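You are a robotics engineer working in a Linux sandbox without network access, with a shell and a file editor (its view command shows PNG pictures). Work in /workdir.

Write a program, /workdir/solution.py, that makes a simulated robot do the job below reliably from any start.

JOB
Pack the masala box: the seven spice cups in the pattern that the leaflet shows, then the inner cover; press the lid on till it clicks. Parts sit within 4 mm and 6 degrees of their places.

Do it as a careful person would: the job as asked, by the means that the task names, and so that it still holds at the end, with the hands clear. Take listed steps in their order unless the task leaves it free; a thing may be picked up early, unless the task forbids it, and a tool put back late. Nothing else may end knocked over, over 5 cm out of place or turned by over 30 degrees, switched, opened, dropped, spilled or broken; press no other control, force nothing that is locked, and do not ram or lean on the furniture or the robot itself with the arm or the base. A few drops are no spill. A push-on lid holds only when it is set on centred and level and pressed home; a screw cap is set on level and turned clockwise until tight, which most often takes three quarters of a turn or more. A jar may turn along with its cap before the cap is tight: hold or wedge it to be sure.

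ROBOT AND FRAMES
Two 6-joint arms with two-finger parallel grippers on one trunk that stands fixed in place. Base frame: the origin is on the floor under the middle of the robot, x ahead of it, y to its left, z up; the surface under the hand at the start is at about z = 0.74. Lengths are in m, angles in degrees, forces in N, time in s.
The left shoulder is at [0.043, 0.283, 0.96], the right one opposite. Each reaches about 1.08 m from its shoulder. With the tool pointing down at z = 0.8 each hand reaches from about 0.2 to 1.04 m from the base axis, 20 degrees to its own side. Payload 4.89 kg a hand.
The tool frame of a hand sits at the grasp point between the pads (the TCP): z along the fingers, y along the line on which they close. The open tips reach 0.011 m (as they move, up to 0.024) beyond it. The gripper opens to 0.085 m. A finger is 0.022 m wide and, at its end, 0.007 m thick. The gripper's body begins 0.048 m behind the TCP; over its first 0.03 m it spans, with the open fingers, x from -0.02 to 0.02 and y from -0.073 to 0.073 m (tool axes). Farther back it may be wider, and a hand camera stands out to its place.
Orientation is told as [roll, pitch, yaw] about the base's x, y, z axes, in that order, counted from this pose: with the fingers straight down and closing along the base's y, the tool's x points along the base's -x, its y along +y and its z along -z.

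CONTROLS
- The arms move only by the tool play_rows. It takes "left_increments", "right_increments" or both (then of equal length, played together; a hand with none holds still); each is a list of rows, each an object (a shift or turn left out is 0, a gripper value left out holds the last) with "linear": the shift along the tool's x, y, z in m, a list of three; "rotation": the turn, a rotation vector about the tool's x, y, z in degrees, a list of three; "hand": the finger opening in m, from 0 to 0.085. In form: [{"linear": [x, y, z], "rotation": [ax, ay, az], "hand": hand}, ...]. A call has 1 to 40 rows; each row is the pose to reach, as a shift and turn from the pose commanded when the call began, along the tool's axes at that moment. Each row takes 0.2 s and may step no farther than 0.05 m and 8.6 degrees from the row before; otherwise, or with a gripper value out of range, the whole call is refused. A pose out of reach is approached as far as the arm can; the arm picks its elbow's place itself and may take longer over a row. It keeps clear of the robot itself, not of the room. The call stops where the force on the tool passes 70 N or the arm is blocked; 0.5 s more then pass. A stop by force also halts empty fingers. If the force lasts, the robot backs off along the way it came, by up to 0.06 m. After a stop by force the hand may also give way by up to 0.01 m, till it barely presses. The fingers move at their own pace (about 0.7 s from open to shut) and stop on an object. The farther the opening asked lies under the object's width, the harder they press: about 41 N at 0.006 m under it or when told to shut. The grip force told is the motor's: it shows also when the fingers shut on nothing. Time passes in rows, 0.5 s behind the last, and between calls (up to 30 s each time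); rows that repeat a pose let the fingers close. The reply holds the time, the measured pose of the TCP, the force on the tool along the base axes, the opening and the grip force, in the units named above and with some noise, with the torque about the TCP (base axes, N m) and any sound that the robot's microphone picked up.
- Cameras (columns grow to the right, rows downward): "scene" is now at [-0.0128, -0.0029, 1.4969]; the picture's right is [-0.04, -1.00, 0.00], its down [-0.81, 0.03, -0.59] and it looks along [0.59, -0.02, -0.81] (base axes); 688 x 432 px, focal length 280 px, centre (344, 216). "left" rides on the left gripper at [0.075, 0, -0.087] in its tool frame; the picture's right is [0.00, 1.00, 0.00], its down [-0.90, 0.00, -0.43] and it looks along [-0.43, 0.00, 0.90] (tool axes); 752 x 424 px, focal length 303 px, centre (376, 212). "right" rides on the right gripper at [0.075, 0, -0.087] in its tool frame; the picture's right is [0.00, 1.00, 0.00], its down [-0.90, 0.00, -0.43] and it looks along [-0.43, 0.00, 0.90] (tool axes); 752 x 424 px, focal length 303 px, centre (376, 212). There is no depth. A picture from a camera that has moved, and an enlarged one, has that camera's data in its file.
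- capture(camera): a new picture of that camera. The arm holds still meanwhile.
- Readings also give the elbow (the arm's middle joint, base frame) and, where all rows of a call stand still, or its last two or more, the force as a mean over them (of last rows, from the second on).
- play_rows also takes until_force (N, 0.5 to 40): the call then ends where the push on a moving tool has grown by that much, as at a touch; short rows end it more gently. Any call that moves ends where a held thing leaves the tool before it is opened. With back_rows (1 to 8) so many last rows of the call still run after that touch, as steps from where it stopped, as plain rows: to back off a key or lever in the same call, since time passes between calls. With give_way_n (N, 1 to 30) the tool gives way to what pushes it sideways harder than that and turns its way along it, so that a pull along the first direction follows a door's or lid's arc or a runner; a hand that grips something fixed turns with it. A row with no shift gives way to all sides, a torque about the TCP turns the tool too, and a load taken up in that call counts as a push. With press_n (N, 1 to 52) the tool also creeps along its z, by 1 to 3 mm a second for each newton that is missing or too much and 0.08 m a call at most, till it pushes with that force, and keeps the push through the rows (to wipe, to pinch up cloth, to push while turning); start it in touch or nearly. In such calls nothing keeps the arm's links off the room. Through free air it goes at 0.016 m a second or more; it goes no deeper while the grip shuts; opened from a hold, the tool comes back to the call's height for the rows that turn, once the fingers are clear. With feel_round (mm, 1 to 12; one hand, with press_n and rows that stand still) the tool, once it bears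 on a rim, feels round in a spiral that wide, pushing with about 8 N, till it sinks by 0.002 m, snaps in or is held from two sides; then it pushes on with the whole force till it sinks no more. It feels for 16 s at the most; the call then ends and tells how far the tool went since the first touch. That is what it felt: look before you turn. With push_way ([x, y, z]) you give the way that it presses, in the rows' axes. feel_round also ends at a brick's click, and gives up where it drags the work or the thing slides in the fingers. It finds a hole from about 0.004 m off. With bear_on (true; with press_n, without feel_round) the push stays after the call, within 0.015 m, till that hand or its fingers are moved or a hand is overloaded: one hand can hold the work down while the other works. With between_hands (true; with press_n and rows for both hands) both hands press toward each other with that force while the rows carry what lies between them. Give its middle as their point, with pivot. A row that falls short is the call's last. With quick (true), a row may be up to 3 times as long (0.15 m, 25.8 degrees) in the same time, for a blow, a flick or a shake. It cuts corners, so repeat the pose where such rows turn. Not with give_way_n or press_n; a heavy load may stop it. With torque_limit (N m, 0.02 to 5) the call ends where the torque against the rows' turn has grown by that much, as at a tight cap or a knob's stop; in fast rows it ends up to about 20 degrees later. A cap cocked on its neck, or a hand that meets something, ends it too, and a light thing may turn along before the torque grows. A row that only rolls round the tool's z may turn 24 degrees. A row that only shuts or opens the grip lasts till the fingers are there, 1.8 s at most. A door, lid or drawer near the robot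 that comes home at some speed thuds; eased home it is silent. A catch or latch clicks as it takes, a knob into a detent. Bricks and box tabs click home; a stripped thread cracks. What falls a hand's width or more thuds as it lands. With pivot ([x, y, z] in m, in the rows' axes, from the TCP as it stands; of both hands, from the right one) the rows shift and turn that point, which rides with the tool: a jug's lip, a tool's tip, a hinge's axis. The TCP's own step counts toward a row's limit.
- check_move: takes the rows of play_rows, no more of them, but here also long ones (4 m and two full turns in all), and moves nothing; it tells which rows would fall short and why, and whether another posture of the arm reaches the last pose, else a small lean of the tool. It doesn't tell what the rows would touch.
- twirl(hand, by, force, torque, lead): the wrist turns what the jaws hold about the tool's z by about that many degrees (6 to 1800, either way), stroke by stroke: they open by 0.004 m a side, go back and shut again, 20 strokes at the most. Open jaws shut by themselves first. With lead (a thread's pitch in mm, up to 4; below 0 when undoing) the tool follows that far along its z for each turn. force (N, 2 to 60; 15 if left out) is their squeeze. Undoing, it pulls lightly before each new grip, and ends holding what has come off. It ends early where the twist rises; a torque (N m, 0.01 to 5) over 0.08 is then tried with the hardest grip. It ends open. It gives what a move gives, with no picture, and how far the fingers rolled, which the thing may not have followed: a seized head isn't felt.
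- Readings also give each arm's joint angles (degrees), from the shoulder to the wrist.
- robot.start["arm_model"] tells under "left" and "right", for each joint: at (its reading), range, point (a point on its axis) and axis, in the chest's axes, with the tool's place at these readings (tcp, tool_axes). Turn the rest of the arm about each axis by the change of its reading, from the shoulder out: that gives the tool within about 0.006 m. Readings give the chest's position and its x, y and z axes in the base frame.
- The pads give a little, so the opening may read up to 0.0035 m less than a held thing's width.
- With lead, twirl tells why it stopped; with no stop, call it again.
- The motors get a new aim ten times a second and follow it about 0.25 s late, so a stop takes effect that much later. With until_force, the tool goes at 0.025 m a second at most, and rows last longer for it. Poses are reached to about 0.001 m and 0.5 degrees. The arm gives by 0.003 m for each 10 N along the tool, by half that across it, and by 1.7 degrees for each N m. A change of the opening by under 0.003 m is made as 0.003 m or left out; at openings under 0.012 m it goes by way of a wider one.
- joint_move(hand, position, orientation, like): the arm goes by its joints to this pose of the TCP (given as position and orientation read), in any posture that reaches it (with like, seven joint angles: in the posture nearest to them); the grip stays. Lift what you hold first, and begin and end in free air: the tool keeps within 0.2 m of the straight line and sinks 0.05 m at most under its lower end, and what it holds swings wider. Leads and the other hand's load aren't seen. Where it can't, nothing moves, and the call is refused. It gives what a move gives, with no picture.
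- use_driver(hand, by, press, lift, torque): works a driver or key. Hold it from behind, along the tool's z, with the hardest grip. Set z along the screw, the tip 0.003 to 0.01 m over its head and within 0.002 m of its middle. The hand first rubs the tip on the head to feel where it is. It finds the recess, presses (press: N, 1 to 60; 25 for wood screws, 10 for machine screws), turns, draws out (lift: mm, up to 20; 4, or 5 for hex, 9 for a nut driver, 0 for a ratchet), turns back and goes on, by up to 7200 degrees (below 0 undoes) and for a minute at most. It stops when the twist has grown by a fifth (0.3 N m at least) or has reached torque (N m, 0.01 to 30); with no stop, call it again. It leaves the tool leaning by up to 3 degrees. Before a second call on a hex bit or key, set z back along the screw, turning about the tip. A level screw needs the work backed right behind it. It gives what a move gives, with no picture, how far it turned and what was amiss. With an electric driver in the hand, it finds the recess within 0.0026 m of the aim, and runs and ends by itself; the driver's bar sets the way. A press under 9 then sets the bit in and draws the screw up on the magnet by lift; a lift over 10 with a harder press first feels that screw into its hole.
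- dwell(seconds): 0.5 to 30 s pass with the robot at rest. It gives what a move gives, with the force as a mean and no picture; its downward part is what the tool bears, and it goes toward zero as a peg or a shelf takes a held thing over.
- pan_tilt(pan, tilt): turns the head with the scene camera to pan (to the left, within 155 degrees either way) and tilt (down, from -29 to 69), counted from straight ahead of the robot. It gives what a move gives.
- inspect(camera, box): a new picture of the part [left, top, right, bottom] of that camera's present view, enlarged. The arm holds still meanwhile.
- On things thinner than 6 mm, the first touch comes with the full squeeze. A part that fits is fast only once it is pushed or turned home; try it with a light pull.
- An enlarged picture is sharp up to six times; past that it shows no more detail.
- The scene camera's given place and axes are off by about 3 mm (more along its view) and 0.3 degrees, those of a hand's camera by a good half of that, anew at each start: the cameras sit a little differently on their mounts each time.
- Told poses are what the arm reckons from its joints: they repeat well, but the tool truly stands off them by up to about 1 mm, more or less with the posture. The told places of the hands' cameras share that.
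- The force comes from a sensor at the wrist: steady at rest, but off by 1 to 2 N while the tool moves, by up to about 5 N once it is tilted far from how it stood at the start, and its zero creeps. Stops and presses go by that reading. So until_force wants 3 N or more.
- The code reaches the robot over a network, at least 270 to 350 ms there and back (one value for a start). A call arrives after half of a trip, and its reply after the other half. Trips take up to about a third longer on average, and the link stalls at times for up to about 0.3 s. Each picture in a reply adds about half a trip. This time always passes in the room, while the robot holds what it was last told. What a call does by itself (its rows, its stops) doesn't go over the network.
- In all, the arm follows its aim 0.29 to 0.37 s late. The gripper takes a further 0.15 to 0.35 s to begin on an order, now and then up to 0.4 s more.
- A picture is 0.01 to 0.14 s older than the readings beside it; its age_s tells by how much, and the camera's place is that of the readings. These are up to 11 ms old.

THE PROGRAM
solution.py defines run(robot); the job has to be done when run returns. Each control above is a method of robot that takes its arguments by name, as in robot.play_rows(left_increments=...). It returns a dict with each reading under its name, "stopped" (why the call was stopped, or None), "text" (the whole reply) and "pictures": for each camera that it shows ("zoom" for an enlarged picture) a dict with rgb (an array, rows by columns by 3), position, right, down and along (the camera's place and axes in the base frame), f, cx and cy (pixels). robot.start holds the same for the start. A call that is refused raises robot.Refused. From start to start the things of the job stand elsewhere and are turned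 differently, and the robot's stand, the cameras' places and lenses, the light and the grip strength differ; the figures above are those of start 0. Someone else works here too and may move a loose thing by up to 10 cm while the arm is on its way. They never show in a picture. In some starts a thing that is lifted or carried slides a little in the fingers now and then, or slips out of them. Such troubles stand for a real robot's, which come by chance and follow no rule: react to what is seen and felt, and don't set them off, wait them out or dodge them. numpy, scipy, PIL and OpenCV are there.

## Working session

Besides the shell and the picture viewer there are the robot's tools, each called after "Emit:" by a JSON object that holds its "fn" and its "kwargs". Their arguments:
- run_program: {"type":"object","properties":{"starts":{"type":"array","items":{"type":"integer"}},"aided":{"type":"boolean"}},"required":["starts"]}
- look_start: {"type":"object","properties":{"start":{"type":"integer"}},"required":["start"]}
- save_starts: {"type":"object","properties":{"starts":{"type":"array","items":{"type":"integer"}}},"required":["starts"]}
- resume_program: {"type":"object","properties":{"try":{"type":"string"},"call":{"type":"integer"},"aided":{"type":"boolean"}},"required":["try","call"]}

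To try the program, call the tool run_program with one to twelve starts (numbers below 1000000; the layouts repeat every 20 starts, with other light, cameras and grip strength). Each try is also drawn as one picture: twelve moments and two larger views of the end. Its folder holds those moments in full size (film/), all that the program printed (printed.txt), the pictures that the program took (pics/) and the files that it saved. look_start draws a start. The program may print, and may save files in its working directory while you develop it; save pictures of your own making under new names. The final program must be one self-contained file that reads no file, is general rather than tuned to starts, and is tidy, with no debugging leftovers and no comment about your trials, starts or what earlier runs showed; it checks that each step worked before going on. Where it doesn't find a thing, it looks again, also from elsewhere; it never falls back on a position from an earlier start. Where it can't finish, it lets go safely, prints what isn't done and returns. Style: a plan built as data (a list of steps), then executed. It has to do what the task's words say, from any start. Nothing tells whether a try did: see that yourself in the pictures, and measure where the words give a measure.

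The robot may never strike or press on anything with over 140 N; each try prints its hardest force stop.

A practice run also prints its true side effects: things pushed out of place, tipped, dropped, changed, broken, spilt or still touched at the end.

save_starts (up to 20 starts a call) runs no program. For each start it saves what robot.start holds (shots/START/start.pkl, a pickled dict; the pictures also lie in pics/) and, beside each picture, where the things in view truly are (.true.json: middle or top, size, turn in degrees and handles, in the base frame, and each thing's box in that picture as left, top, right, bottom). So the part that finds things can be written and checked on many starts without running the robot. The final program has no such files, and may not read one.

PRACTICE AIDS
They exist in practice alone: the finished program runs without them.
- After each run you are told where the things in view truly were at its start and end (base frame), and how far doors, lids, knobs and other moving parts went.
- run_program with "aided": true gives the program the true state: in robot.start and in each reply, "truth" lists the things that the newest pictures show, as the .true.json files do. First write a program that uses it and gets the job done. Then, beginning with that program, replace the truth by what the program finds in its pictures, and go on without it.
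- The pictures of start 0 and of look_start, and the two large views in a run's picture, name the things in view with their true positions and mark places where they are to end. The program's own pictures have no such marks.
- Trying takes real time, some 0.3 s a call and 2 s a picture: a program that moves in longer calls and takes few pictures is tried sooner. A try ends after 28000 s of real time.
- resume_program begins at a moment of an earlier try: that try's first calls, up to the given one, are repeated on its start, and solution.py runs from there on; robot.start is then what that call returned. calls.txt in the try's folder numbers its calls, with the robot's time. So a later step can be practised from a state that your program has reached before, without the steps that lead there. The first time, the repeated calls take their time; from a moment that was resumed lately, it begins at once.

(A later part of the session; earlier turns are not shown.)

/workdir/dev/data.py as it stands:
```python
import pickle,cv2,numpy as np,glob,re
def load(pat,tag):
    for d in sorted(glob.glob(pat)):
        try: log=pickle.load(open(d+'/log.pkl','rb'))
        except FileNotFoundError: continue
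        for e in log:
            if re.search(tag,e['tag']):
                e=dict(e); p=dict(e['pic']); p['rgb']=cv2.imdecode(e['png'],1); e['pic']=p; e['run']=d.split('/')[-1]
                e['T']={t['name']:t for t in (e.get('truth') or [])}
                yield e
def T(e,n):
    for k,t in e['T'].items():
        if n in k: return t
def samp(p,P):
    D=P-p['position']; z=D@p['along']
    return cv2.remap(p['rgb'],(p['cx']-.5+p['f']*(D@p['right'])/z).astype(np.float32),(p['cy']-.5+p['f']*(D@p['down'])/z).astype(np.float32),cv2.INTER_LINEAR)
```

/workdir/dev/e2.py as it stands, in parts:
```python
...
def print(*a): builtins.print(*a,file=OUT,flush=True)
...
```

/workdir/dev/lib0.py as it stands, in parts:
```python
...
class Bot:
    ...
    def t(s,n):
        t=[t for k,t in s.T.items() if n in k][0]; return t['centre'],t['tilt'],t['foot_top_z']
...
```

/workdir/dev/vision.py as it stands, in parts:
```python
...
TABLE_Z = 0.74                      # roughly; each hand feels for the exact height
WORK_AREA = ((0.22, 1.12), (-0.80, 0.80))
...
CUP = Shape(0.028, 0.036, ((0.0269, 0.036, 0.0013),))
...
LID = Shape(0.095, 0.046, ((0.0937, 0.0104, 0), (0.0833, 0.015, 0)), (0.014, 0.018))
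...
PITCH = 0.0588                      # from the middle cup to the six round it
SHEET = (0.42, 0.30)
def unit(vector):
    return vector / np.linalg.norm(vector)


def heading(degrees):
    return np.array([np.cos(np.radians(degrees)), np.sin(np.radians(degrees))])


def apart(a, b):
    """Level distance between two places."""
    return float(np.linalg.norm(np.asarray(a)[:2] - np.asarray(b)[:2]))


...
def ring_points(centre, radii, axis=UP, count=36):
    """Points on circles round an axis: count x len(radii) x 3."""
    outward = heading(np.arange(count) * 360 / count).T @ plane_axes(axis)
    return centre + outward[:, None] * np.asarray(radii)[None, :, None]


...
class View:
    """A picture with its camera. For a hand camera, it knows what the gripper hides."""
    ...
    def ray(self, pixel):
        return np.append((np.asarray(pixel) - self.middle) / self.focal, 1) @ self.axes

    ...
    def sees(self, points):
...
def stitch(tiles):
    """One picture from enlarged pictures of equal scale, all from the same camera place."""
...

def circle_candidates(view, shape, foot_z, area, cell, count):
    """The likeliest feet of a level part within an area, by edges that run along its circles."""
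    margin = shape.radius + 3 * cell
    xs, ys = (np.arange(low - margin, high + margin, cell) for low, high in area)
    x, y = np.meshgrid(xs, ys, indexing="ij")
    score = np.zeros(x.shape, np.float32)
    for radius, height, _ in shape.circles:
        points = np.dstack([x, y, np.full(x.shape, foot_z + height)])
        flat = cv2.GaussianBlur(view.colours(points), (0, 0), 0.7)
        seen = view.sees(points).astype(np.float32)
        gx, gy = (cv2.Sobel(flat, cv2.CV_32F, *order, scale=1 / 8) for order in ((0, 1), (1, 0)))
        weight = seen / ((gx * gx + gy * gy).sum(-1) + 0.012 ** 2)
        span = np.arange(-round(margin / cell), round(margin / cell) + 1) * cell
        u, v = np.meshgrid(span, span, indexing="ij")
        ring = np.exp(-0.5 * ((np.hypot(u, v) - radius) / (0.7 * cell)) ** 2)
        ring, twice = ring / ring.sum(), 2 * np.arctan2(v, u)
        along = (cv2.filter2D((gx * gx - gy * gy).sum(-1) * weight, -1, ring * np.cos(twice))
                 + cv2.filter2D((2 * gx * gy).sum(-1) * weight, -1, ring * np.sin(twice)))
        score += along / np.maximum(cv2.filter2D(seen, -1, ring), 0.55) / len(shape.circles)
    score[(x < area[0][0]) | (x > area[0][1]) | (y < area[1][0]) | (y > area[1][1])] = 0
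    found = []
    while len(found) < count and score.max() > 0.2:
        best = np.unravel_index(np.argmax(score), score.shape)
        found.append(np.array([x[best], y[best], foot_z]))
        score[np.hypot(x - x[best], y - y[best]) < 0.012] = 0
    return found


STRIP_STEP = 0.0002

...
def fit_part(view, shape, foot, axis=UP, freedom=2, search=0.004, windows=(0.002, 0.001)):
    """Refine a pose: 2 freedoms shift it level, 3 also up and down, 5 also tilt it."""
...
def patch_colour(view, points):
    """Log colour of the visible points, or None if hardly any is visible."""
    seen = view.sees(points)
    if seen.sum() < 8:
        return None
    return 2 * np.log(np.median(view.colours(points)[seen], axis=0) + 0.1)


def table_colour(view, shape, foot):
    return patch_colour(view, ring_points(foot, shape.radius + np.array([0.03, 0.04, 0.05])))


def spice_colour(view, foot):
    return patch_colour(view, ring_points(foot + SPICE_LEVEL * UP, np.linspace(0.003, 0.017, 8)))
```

```bash
cd /workdir; python3 - <<'E'
s=open('dev/vision.py').read()
s=s.replace('''def circle_candidates(view, shape, foot_z, area, cell, count):
    """The likeliest feet of a level part within an area, by edges that run along its circles."""''','''def circle_candidates(view, shape, foot_z, area, cell, count, least=0.2):
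    """The likeliest feet of a level part in an area, with the share of edges along its circles."""''')
s=s.replace("score.max() > 0.2:","score.max() > least:").replace("found.append(np.array([x[best], y[best], foot_z]))","found.append((np.array([x[best], y[best], foot_z]), float(score[best])))")
s+='''

# ---------------------------------------------------------------- the leaflet

def four_corners(contour):
    """Corners of a four-sided outline from its fitted sides: top left first, then clockwise."""
    rough = cv2.approxPolyDP(cv2.convexHull(contour), 0.04 * cv2.arcLength(contour, True), True)
    if len(rough) != 4:
        return None
    rough, outline = rough[:, 0].astype(float), contour[:, 0].astype(np.float32)
    spokes = rough - rough.mean(0)
    rough = rough[np.argsort(np.arctan2(spokes[:, 1], spokes[:, 0]))]
    sides = []
    for start, end in zip(rough, np.roll(rough, -1, 0)):
        length, way = np.linalg.norm(end - start), unit(end - start)
        along, across = ((outline - start) @ np.array([way, [-way[1], way[0]]]).T / length).T
        points = outline[(along > 0.05) & (along < 0.95) & (np.abs(across) < 0.06)]
        if len(points) < 10:
            return None
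        dx, dy, x, y = cv2.fitLine(points, cv2.DIST_L1, 0, 0.01, 0.01)[:, 0]
        sides.append(np.cross([x, y, 1], [x + dx, y + dy, 1]))
    corners = np.cross(np.roll(sides, 1, 0), sides)
    return corners[:, :2] / corners[:, 2:] + 0.5


def find_sheet(view):
    """The leaflet's corners in the room: a pale rectangle of its size that stands on the table."""
    pale = cv2.GaussianBlur(view.image.min(-1), (0, 0), 0.7)
    brush = np.ones((max(3, round(view.focal / 70)),) * 2, np.uint8)
    best, least = None, 0.12
    for level in np.arange(0.45, 0.95, 0.05):
        contours, _ = cv2.findContours((pale > level).astype(np.uint8), cv2.RETR_EXTERNAL,
                                       cv2.CHAIN_APPROX_NONE)
        for contour in contours:
            if cv2.contourArea(contour) < (0.15 * view.focal) ** 2:
                continue
            solid = cv2.drawContours(np.zeros(pale.shape, np.uint8), [contour], -1, 1, cv2.FILLED)
            pieces, _ = cv2.findContours(cv2.morphologyEx(solid, cv2.MORPH_OPEN, brush),
                                         cv2.RETR_EXTERNAL, cv2.CHAIN_APPROX_NONE)
            corners = four_corners(max(pieces, key=cv2.contourArea)) if pieces else None
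            if corners is None:
                continue
            rays = np.array([view.ray(corner) for corner in corners])
            depths = np.linalg.lstsq((rays[1:] * [[1], [-1], [1]]).T, rays[0], rcond=None)[0]
            sheet = rays * np.append(1, depths)[:, None]
            sheet = view.eye + sheet * SHEET[0] / np.linalg.norm(sheet[1] - sheet[0])
            across, down = sheet[1] - sheet[0], sheet[3] - sheet[0]
            misfit = (abs(np.linalg.norm(down) - SHEET[1]) + abs(across @ down) / SHEET[0]
                      + abs(across[2]) + abs(sheet[2:, 2].mean() - TABLE_Z))
            if misfit < least:
                best, least = sheet, misfit
    return best


def read_pattern(view, sheet):
    """The leaflet's last picture, the box from above, as a list of (bearing, colour).

    The ring comes first, clockwise from after its top cup; the middle cup has no bearing.
    The top of the picture is taken to be the side of the box towards the leaflet.
    """
    cell = 0.0005
    right, down = unit(sheet[1] - sheet[0]), unit(sheet[3] - sheet[0])

    def on_sheet(u, v):
        return sheet[0] + cell * (u[..., None] * right + v[..., None] * down)

    flat = view.colours(on_sheet(*np.meshgrid(*(np.arange(side / cell) for side in SHEET))))
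    grey = cv2.GaussianBlur(flat.mean(-1), (0, 0), 1.0)
    grey = np.clip(230 * grey / np.median(grey), 0, 255).astype(np.uint8)
    circles = cv2.HoughCircles(grey, cv2.HOUGH_GRADIENT_ALT, 1, 10, param1=80, param2=0.75,
                               minRadius=round(0.035 / cell), maxRadius=round(0.075 / cell))
    if circles is None:
        return None
    circles = circles[0]
    last = circles[np.argmax(circles[:, 0] + circles[:, 1])]
    if (last[:2] * cell < np.array(SHEET) * (2 / 3, 1 / 2)).any():
        return None
    same = circles[np.linalg.norm(circles[:, :2] - last[:2], axis=1) < 0.1 * last[2]]
    scale = same[:, 2].max() / LID.radius

    def disc(bearing, radii):
        spots = ring_points(np.zeros(3), radii, count=18)[..., :2]
        spots = scale * (spots + (0 if bearing is None else PITCH * heading(bearing)))
        return on_sheet(last[0] - spots[..., 1], last[1] - spots[..., 0])

    def unevenness(bearing):
        return view.colours(disc(bearing, np.linspace(0.004, 0.024, 6))).std((0, 1)).sum()

    phase = min(range(-30, 30), key=lambda p: sum(unevenness(p - 60 * k) for k in range(6)))
    if np.median([unevenness(phase - 60 * k) for k in range(6)]) > 0.12:
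        return None
    top = np.degrees(np.arctan2(right[0], -right[1]))
    pattern = [(top + bearing, patch_colour(view, disc(bearing, np.linspace(0.004, 0.018, 5))))
               for bearing in phase - 60 * np.arange(1, 7)]
    pattern.append((None, patch_colour(view, disc(None, np.linspace(0.018, 0.022, 3)))))
    return None if any(colour is None for _, colour in pattern) else pattern


def colour_gaps(first, second):
    """Gaps between two lists of log colours; brightness, which light changes, counts less."""
    gap = np.asarray(first)[:, None] - np.asarray(second)[None]
    bright = gap.mean(-1, keepdims=True)
    return ((gap - bright) ** 2).sum(-1) + 0.5 * bright[..., 0] ** 2


def match_to_print(printed, spices):
    """For each printed colour, the index of its spice. Print has its own cast and contrast."""
    def standard(colours):
        colours = np.array(colours) - np.mean(colours, 0)
        return colours / colours.std()

    return linear_sum_assignment(colour_gaps(standard(printed), standard(spices)))[1]
'''
open('dev/vision.py','w').write(s)
E
cat > dev/t4.py <<'E'
import sys; sys.path.insert(0,'dev')
from data import *; from vision import *
import time,json,itertools
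np.set_printoptions(precision=2,suppress=True,linewidth=200)
ORDER=['coriander','cumin','cardamom','salt','mustard','chilli','turmeric']
def test(name,v,TT,vz=None):
    sh=find_sheet(v); tl=TT.get('masala box leaflet')
    if sh is None: print(name,'no sheet'); return
    pat=read_pattern(vz or v,sh)
    if pat is None: print(name,'no pattern',sh.mean(0)); return
    feet=[np.array([*[t for k,t in TT.items() if n in k][0]['centre'][:2],0.74]) for n in ORDER]
    C=circle_candidates(v,CUP,0.74,WORK_AREA,0.002,30)
    sc=[max([s for c,s in C if apart(c,f)<0.02]+[0]) for f in feet]; oth=max([s for c,s in C if min(apart(c,f) for f in feet)>0.05]+[0])
    feet=[max([(s,tuple(c)) for c,s in C if apart(c,f)<0.02]+[(0,tuple(f))])[1] for f in feet]; feet=np.array(feet)
    col=[spice_colour(v,f)-table_colour(v,CUP,f) for f in feet]
    pr=[c for _,c in pat]; m=match_to_print(pr,col)
    st=lambda c:(np.array(c)-np.mean(c,0))/(np.array(c)-np.mean(c,0)).std()
    G=colour_gaps(st(pr),st(col)); mg=min((G[i,j]+G[j,i]-G[i,i]-G[j,j],i,j) for i in range(7) for j in range(i))
    print(name,sh.mean(0),tl and tl['yaw'],round(pat[5][0]+360,1),'OK' if list(m)==list(range(7)) else m,'margin %.2f %d %d'%mg,'cup scores %.2f other %.2f'%(min(sc),oth))
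for run in ('4','10','11','12','15','16'):
    E=list(load('runs/008_start'+run,'tile|overview')); v=View(stitch([e['pic'] for e in E[2:]])); TT={}
    for e in E: TT.update(e['T'])
    test('base'+run,View(E[1]['pic']),TT); test('tile'+run,v,TT)
for s in range(20):
    d=pickle.load(open(f'shots/{s}/start.pkl','rb')); TT={t['name']:t for t in json.load(open(f'shots/{s}/pics/000_scene.true.json'))['things']}
    test(f's{s}',View(d['pictures']['scene']),TT)
E
python3 dev/t4.py
```

```text
base4 [ 1.06 -0.09  0.86] None 1.1 OK margin 0.79 6 0 cup scores 0.68 other 0.48
tile4 no pattern [ 1.05 -0.09  0.87]
base10 no pattern [1.06 0.01 0.87]
tile10 [1.04 0.01 0.85] None -3.4 OK margin 1.01 2 0 cup scores 0.78 other 0.60
base11 [0.95 0.04 0.87] None 3.6 OK margin 0.90 2 0 cup scores 0.72 other 0.46
tile11 [0.95 0.04 0.87] None -0.7 OK margin 1.00 2 0 cup scores 0.77 other 0.50
base12 no pattern [ 0.96 -0.09  0.87]
tile12 no pattern [ 0.95 -0.09  0.86]
base15 [ 0.95 -0.16  0.87] None 0.0 OK margin 1.06 2 0 cup scores 0.66 other 0.50
tile15 no pattern [ 0.95 -0.16  0.88]
base16 [0.9  0.14 0.87] None 0.0 OK margin 0.94 2 0 cup scores 0.55 other 0.52
tile16 [0.9  0.14 0.87] None 0.7 OK margin 0.93 2 0 cup scores 0.75 other 0.65
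s0 [ 0.91 -0.06  0.87] -89.0 1.0 OK margin 0.66 6 0 cup scores 0.65 other 0.54
s1 [ 1.01 -0.06  0.88] None 2.0 OK margin 0.59 6 0 cup scores 0.57 other 0.48
s2 [ 0.91 -0.11  0.87] -89.0 -1.9 OK margin 0.91 2 0 cup scores 0.71 other 0.48
s3 [ 0.92 -0.03  0.86] -90.0 -1.2 OK margin 0.49 6 0 cup scores 0.72 other 0.50
s4 no pattern [ 1.05 -0.09  0.87]
s5 [ 0.94 -0.14  0.87] -88.0 2.6 OK margin 0.71 2 0 cup scores 0.62 other 0.49
s6 no pattern [0.84 0.02 0.9 ]
s7 [0.9  0.04 0.87] -92.0 -3.6 OK margin 0.94 2 0 cup scores 0.59 other 0.50
s8 no pattern [ 0.95 -0.04  0.87]
s9 no sheet
s10 no pattern [1.06 0.01 0.87]
s11 no pattern [0.96 0.04 0.87]
s12 no pattern [ 0.96 -0.09  0.87]
s13 [ 0.96 -0.08  0.87] -90.0 0.7 OK margin 1.11 6 0 cup scores 0.64 other 0.48
s14 no sheet
s15 no pattern [ 0.85 -0.16  0.92]
s16 [0.91 0.14 0.87] None -0.1 OK margin 0.79 6 0 cup scores 0.65 other 0.54
s17 no pattern [ 0.99 -0.03  0.86]
s18 [ 0.91 -0.01  0.88] -90.0 -2.7 OK margin 1.04 2 0 cup scores 0.63 other 0.48
s19 no pattern [ 0.95 -0.03  0.87]
```

```bash
cd /workdir; python3 - <<'E'
s=open('dev/vision.py').read()
a=s.index("def circle_candidates"); b=s.index("STRIP_STEP =")
s=s[:a]+'''def ring_score(flat, seen, radius):
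    """For each pixel, the share of a circle round it (radius in pixels) that edges run along."""
    flat, seen = cv2.GaussianBlur(flat, (0, 0), 0.7), seen.astype(np.float32)
    gx, gy = (cv2.Sobel(flat, cv2.CV_32F, *order, scale=1 / 8) for order in ((0, 1), (1, 0)))
    weight = seen / ((gx * gx + gy * gy).sum(-1) + 0.012 ** 2)
    span = np.arange(-round(radius) - 3, round(radius) + 4)
    u, v = np.meshgrid(span, span, indexing="ij")
    ring = np.exp(-(np.hypot(u, v) - radius) ** 2)
    ring, twice = ring / ring.sum(), 2 * np.arctan2(v, u)

    def round_ring(image, factor):
        return cv2.filter2D(image, -1, ring * factor, borderType=cv2.BORDER_CONSTANT)

    along = (round_ring((gx * gx - gy * gy).sum(-1) * weight, np.cos(twice))
             + round_ring((2 * gx * gy).sum(-1) * weight, np.sin(twice)))
    return along / np.maximum(round_ring(seen, 1), 0.7)


def circle_candidates(view, shape, foot_z, area, count, least=0.2, cell=0.002):
    """The likeliest feet of a level part within an area, each with its score."""
    margin = shape.radius + 3 * cell
    xs, ys = (np.arange(low - margin, high + margin, cell) for low, high in area)
    x, y = np.meshgrid(xs, ys, indexing="ij")
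    score = np.zeros(x.shape, np.float32)
    for radius, height, _ in shape.circles:
        points = np.dstack([x, y, np.full(x.shape, foot_z + height)])
        score += ring_score(view.colours(points), view.sees(points), radius / cell)
    score /= len(shape.circles)
    score[(x < area[0][0]) | (x > area[0][1]) | (y < area[1][0]) | (y > area[1][1])] = 0
    found = []
    while len(found) < count and score.max() > least:
        best = np.unravel_index(np.argmax(score), score.shape)
        found.append((np.array([x[best], y[best], foot_z]), float(score[best])))
        score[np.hypot(x - x[best], y - y[best]) < 0.012] = 0
    return found


'''+s[b:]
a=s.index("def read_pattern"); b=s.index("def colour_gaps")
s=s[:a]+'''def read_pattern(view, sheet):
    """The leaflet's last panel, the box from above, as a list of (bearing, colour).

    The top of the drawing is the far side of the box, bearing 0. The ring comes first, clockwise
    and ending with the top cup, as in the leaflet's list of parts. The middle cup has no bearing.
    """
    cell = 0.0007
    right, down = sheet[1] - sheet[0], sheet[3] - sheet[0]
    u, v = np.meshgrid(np.arange(0.63, 1, cell / SHEET[0]), np.arange(0.5, 1, cell / SHEET[1]))
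    panel = sheet[0] + u[..., None] * right + v[..., None] * down
    flat, seen = view.colours(panel), view.sees(panel)
    scores = {radius: ring_score(flat, seen, radius) for radius in range(45, 95)}
    best = max(score.max() for score in scores.values())
    outline = max(radius for radius, score in scores.items() if score.max() > 0.8 * best)
    if best < 0.5:
        return None
    middle = panel[np.unravel_index(np.argmax(scores[outline]), u.shape)]
    to_sheet = -np.array([down / SHEET[1], right / SHEET[0]]) * (outline - 1) * cell / LID.radius

    def disc(bearing, inner, outer):
        spots = ring_points(np.zeros(3), np.linspace(inner, outer, 5), count=18)[..., :2]
        return middle + (spots + (0 if bearing is None else PITCH * heading(bearing))) @ to_sheet

    def unevenness(top):
        discs = [view.colours(disc(top - 60 * k, 0.010, 0.024)) for k in range(6)]
        return np.mean([colours.std((0, 1)).mean() for colours in discs])

    top = 15 * round(min(range(-30, 30), key=unevenness) / 15)
    if unevenness(top) > 0.6 * unevenness(top + 30):
        return None
    pattern = [(top - 60 * k, patch_colour(view, disc(top - 60 * k, 0.004, 0.018)))
               for k in range(1, 7)]
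    pattern.append((None, patch_colour(view, disc(None, 0.018, 0.022))))
    return None if any(colour is None for _, colour in pattern) else pattern


'''+s[b:]
open('dev/vision.py','w').write(s)
t=open('dev/t4.py').read().replace("WORK_AREA,0.002,30","WORK_AREA,30").replace("oth=max([s for c,s in C if min(apart(c,f) for f in feet)>0.05]+[0])","oth,oc=max([(s,tuple(c)) for c,s in C if min(apart(c,f) for f in feet)>0.05])").replace("%(min(sc),oth))","%(min(sc),oth),np.array(oc[:2]))").replace("sh.mean(0),tl and tl['yaw'],","")
open('dev/t4.py','w').write(t)
E
python3 dev/t4.py
```

```text
base4 0 OK margin 0.70 6 0 cup scores 0.68 other 0.48 [ 0.97 -0.22]
tile4 0 OK margin 0.96 2 0 cup scores 0.73 other 0.53 [ 1.08 -0.06]
base10 0 OK margin 0.85 2 0 cup scores 0.67 other 0.45 [1.08 0.05]
tile10 no pattern [1.04 0.01 0.85]
base11 0 OK margin 0.49 6 0 cup scores 0.72 other 0.46 [1.05 0.14]
tile11 0 OK margin 1.00 2 0 cup scores 0.77 other 0.50 [0.7  0.03]
base12 0 OK margin 0.97 6 0 cup scores 0.67 other 0.51 [ 1.05 -0.  ]
tile12 0 OK margin 0.99 2 0 cup scores 0.74 other 0.51 [ 0.98 -0.06]
base15 0 OK margin 0.91 6 0 cup scores 0.66 other 0.50 [ 1.01 -0.33]
tile15 0 OK margin 0.95 2 0 cup scores 0.80 other 0.51 [ 0.72 -0.21]
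base16 0 OK margin 0.93 2 0 cup scores 0.55 other 0.52 [0.91 0.18]
tile16 0 OK margin 0.93 2 0 cup scores 0.75 other 0.65 [0.66 0.09]
s0 0 OK margin 0.61 6 0 cup scores 0.65 other 0.54 [1.01 0.03]
s1 0 OK margin 0.67 6 0 cup scores 0.56 other 0.48 [0.29 0.33]
s2 0 OK margin 0.90 2 0 cup scores 0.71 other 0.48 [ 0.97 -0.11]
s3 0 OK margin 0.77 6 0 cup scores 0.72 other 0.50 [ 0.95 -0.19]
s4 0 OK margin 0.98 2 0 cup scores 0.67 other 0.49 [ 0.97 -0.22]
s5 0 OK margin 0.71 2 0 cup scores 0.62 other 0.49 [ 1.   -0.29]
s6 no pattern [0.84 0.02 0.9 ]
s7 0 OK margin 0.77 6 0 cup scores 0.59 other 0.50 [0.99 0.15]
s8 0 OK margin 0.62 6 0 cup scores 0.64 other 0.52 [0.96 0.  ]
s9 no sheet
s10 0 OK margin 0.67 6 0 cup scores 0.69 other 0.48 [ 0.98 -0.12]
s11 0 OK margin 0.12 6 0 cup scores 0.71 other 0.50 [0.97 0.08]
s12 0 OK margin 0.54 2 0 cup scores 0.67 other 0.47 [ 1.   -0.25]
s13 0 OK margin 0.57 6 0 cup scores 0.64 other 0.48 [ 1.01 -0.23]
s14 no sheet
s15 no pattern [ 0.85 -0.16  0.92]
s16 0 OK margin 0.86 2 0 cup scores 0.65 other 0.54 [0.91 0.18]
s17 0 OK margin 1.03 6 0 cup scores 0.53 other 0.51 [1.02 0.02]
s18 0 OK margin 0.73 6 0 cup scores 0.63 other 0.48 [ 0.96 -0.17]
s19 0 [2 0 1 3 4 5 6] margin -1.19 1 0 cup scores 0.00 other 0.54 [0.97 0.01]
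```

```bash
cd /workdir; cat > dev/t5.py <<'E'
import sys; sys.path.insert(0,'dev')
from data import *; from vision import *
np.set_printoptions(precision=2,suppress=True,linewidth=200)
for e in load('runs/008_start4','calib'): print(e['cam'],e['state'][e['cam']+'_position'],T(e,'round masala')['centre'],T(e,'round masala')['yaw'])
R0=np.diag([-1.,1.,-1.])
def mk(e,m=None):
    h=e['cam']; st=e['state']; R=Rotation.from_euler('xyz',st[h+'_orientation'],degrees=True).as_matrix()@R0
    return View(e['pic'],(np.array(st[h+'_position']),R),st[h+'_opening'],m)
out={}; rng=np.random.default_rng(0)
for run in ('11','12','15','16','10'):
  E=list(load('runs/008_start'+run,'.'))
  for h in ('left','right'):
    A=[];y=[]
    for e in E:
        if e['tag']=='calib' and e['cam']==h:
            c=np.array([*T(e,'round masala')['centre'][:2],0.74]); v=mk(e)
            f=fit_part(v,BOX,c,freedom=3); A.append(np.c_[np.eye(3)[:,:2],-v.tool[1]]); y.append(f.foot-[0,0,0.74])
    x=np.linalg.lstsq(np.vstack(A),np.concatenate(y),rcond=None)[0]; m=x[2:]; B=np.array([*x[:2],0.74])
    for e in E:
        if e['cam']!=h or e['tag']=='calib': continue
        if run=='10' and 'domed' in e['tag'] and not re.match('look|near',e['tag']): continue
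        v=mk(e,m); w=e['tag'].split(); kind=w[-1] if w[-1] in('cover','domed') else 'cup'
        if w[0] in('over','placed','box') and e['tag']!='placed domed':
            C=circle_candidates(v,BOX,0.74,[(B[0]-.12,B[0]+.12),(B[1]-.12,B[1]+.12)],3)
            F=[fit_part(v,BOX,c) for c,s in C]; k=int(np.argmin([apart(f.foot,B) for f in F]))
            out.setdefault(('box',w[0],kind if kind!='cup' else w[1][:4] if w[0]=='over' else ''),[]).append([*(F[k].foot-B)[:2]*1e3,k,C[k][1],F[k].support,max([f.support for f in F if apart(f.foot,B)>0.002]+[0])])
        if kind!='cup' and w[0] in('look','held','over','near','placed'):
            sh=COVER if kind=='cover' else LID; t=T(e,kind); c=np.array(t['centre'])-UP*sh.height/2
            f=fit_part(v,sh,c+rng.uniform(-.003,.003,3),freedom=5,windows=(0.004,0.002,0.001))
            out.setdefault((kind,w[0]),[]).append([*(f.foot-c)*1e3,*np.degrees(f.axis[:2]),t['tilt'],f.support])
for k in sorted(out): a=np.array(out[k]); print(k,len(a),'mean',a.mean(0),'sd',a.std(0)[:5],'min',a.min(0)[-3:],'max',a.max(0)[-1].round(2))
E
python3 dev/t5.py
```

```text
left [0.7847, -0.0847, 0.9001] [0.786, -0.084, 0.764] -88.0
left [0.7864, -0.0844, 0.9004] [0.786, -0.084, 0.764] -88.0
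left [0.7859, -0.0835, 0.9001] [0.786, -0.084, 0.764] -88.0
left [0.7858, -0.0841, 0.8595] [0.786, -0.084, 0.764] -88.0
right [0.8423, -0.059, 0.9] [0.842, -0.059, 0.764] -87.0
right [0.8423, -0.0592, 0.9002] [0.842, -0.059, 0.764] -87.0
right [0.8418, -0.0587, 0.8998] [0.842, -0.059, 0.764] -87.0
right [0.8416, -0.0591, 0.8603] [0.842, -0.059, 0.764] -87.0
('box', 'box', 'cover') 5 mean [-0.01 -0.11  0.    0.85  0.87  0.25] sd [0.16 0.05 0.   0.01 0.09] min [0.84 0.72 0.22] max 0.28
('box', 'box', 'domed') 4 mean [-0.06 -0.04  0.    0.8   0.92  0.3 ] sd [0.08 0.08 0.   0.01 0.04] min [0.78 0.86 0.25] max 0.38
('box', 'over', 'card') 5 mean [-0.13  0.19  0.    0.54  0.88  0.2 ] sd [0.28 0.19 0.   0.01 0.06] min [0.53 0.8  0.13] max 0.27
('box', 'over', 'chil') 5 mean [ 0.09 -0.1   0.2   0.56  0.75  0.16] sd [0.33 0.19 0.4  0.07 0.07] min [0.42 0.65 0.13] max 0.21
('box', 'over', 'cori') 5 mean [ 0.27 -0.21  0.2   0.54  0.8   0.18] sd [0.23 0.19 0.4  0.1  0.06] min [0.35 0.68 0.12] max 0.23
('box', 'over', 'cover') 10 mean [-0.34  0.45  0.    0.8   0.4   0.34] sd [0.52 0.44 0.   0.02 0.08] min [0.77 0.27 0.26] max 0.63
('box', 'over', 'cumi') 5 mean [-0.01 -0.56  0.    0.54  0.79  0.16] sd [0.19 0.26 0.   0.01 0.07] min [0.51 0.71 0.11] max 0.25
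('box', 'over', 'domed') 8 mean [2.61 0.33 0.25 0.64 0.47 0.34] sd [1.85 0.37 0.43 0.03 0.13] min [0.61 0.3  0.23] max 0.51
('box', 'over', 'must') 5 mean [0.22 0.23 0.   0.59 0.7  0.29] sd [0.19 0.17 0.   0.04 0.09] min [0.54 0.59 0.18] max 0.37
('box', 'over', 'salt') 5 mean [-0.16  0.54  0.    0.54  0.76  0.3 ] sd [0.24 0.19 0.   0.01 0.05] min [0.53 0.69 0.23] max 0.39
('box', 'over', 'turm') 5 mean [0.19 0.08 0.   0.86 0.84 0.31] sd [0.1  0.07 0.   0.01 0.03] min [0.84 0.78 0.28] max 0.4
('box', 'placed', '') 35 mean [0.06 0.04 0.11 0.64 0.86 0.23] sd [0.26 0.27 0.46 0.11 0.08] min [0.35 0.66 0.11] max 0.38
('box', 'placed', 'cover') 5 mean [0.02 0.01 0.   0.83 0.83 0.27] sd [0.12 0.07 0.   0.01 0.02] min [0.82 0.8  0.19] max 0.38
('cover', 'held') 5 mean [ 0.27 -0.2  -0.3  -0.05  0.09  0.4   0.92] sd [0.6  0.36 0.23 0.37 0.25] min [-0.27  0.    0.88] max 0.97
('cover', 'look') 5 mean [ 0.01 -0.49  0.23  0.04  0.14  0.    0.99] sd [0.48 0.55 0.14 0.17 0.2 ] min [-0.07  0.    0.97] max 1.0
('cover', 'near') 5 mean [ 0.1  -0.6   0.2  -0.05  0.17  0.    0.99] sd [0.59 0.46 0.13 0.17 0.22] min [-0.01  0.    0.95] max 1.0
('cover', 'over') 10 mean [ 0.52 -0.45 -0.26 -0.11  0.07  0.4   0.93] sd [0.49 0.62 0.21 0.42 0.28] min [-0.47  0.    0.86] max 0.99
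('cover', 'placed') 5 mean [ 0.34 -0.42  0.08 -0.06  0.17  0.    0.97] sd [0.2  0.4  0.07 0.31 0.29] min [-0.07  0.    0.91] max 1.0
('domed', 'held') 4 mean [-0.24 -0.39 -0.04 -0.07  0.11  0.5   0.96] sd [0.5  0.35 0.26 0.28 0.43] min [-0.43  0.    0.93] max 0.99
('domed', 'look') 5 mean [ 0.06 -0.35 -0.03  0.13  0.05  0.    0.95] sd [0.51 0.43 0.14 0.16 0.1 ] min [-0.07  0.    0.92] max 0.98
('domed', 'near') 5 mean [ 0.06 -0.31 -0.    0.02  0.08  0.    0.96] sd [0.49 0.48 0.07 0.12 0.07] min [-0.01  0.    0.94] max 0.99
('domed', 'over') 8 mean [-0.19 -0.28  0.03  0.05  0.07  0.38  0.95] sd [0.7  0.34 0.18 0.29 0.44] min [-0.65  0.    0.91] max 0.97
('domed', 'placed') 4 mean [-0.11 -0.56 -0.11  0.14 -0.17  0.    0.91] sd [0.77 0.39 0.11 0.19 0.15] min [-0.32  0.    0.87] max 0.94
```

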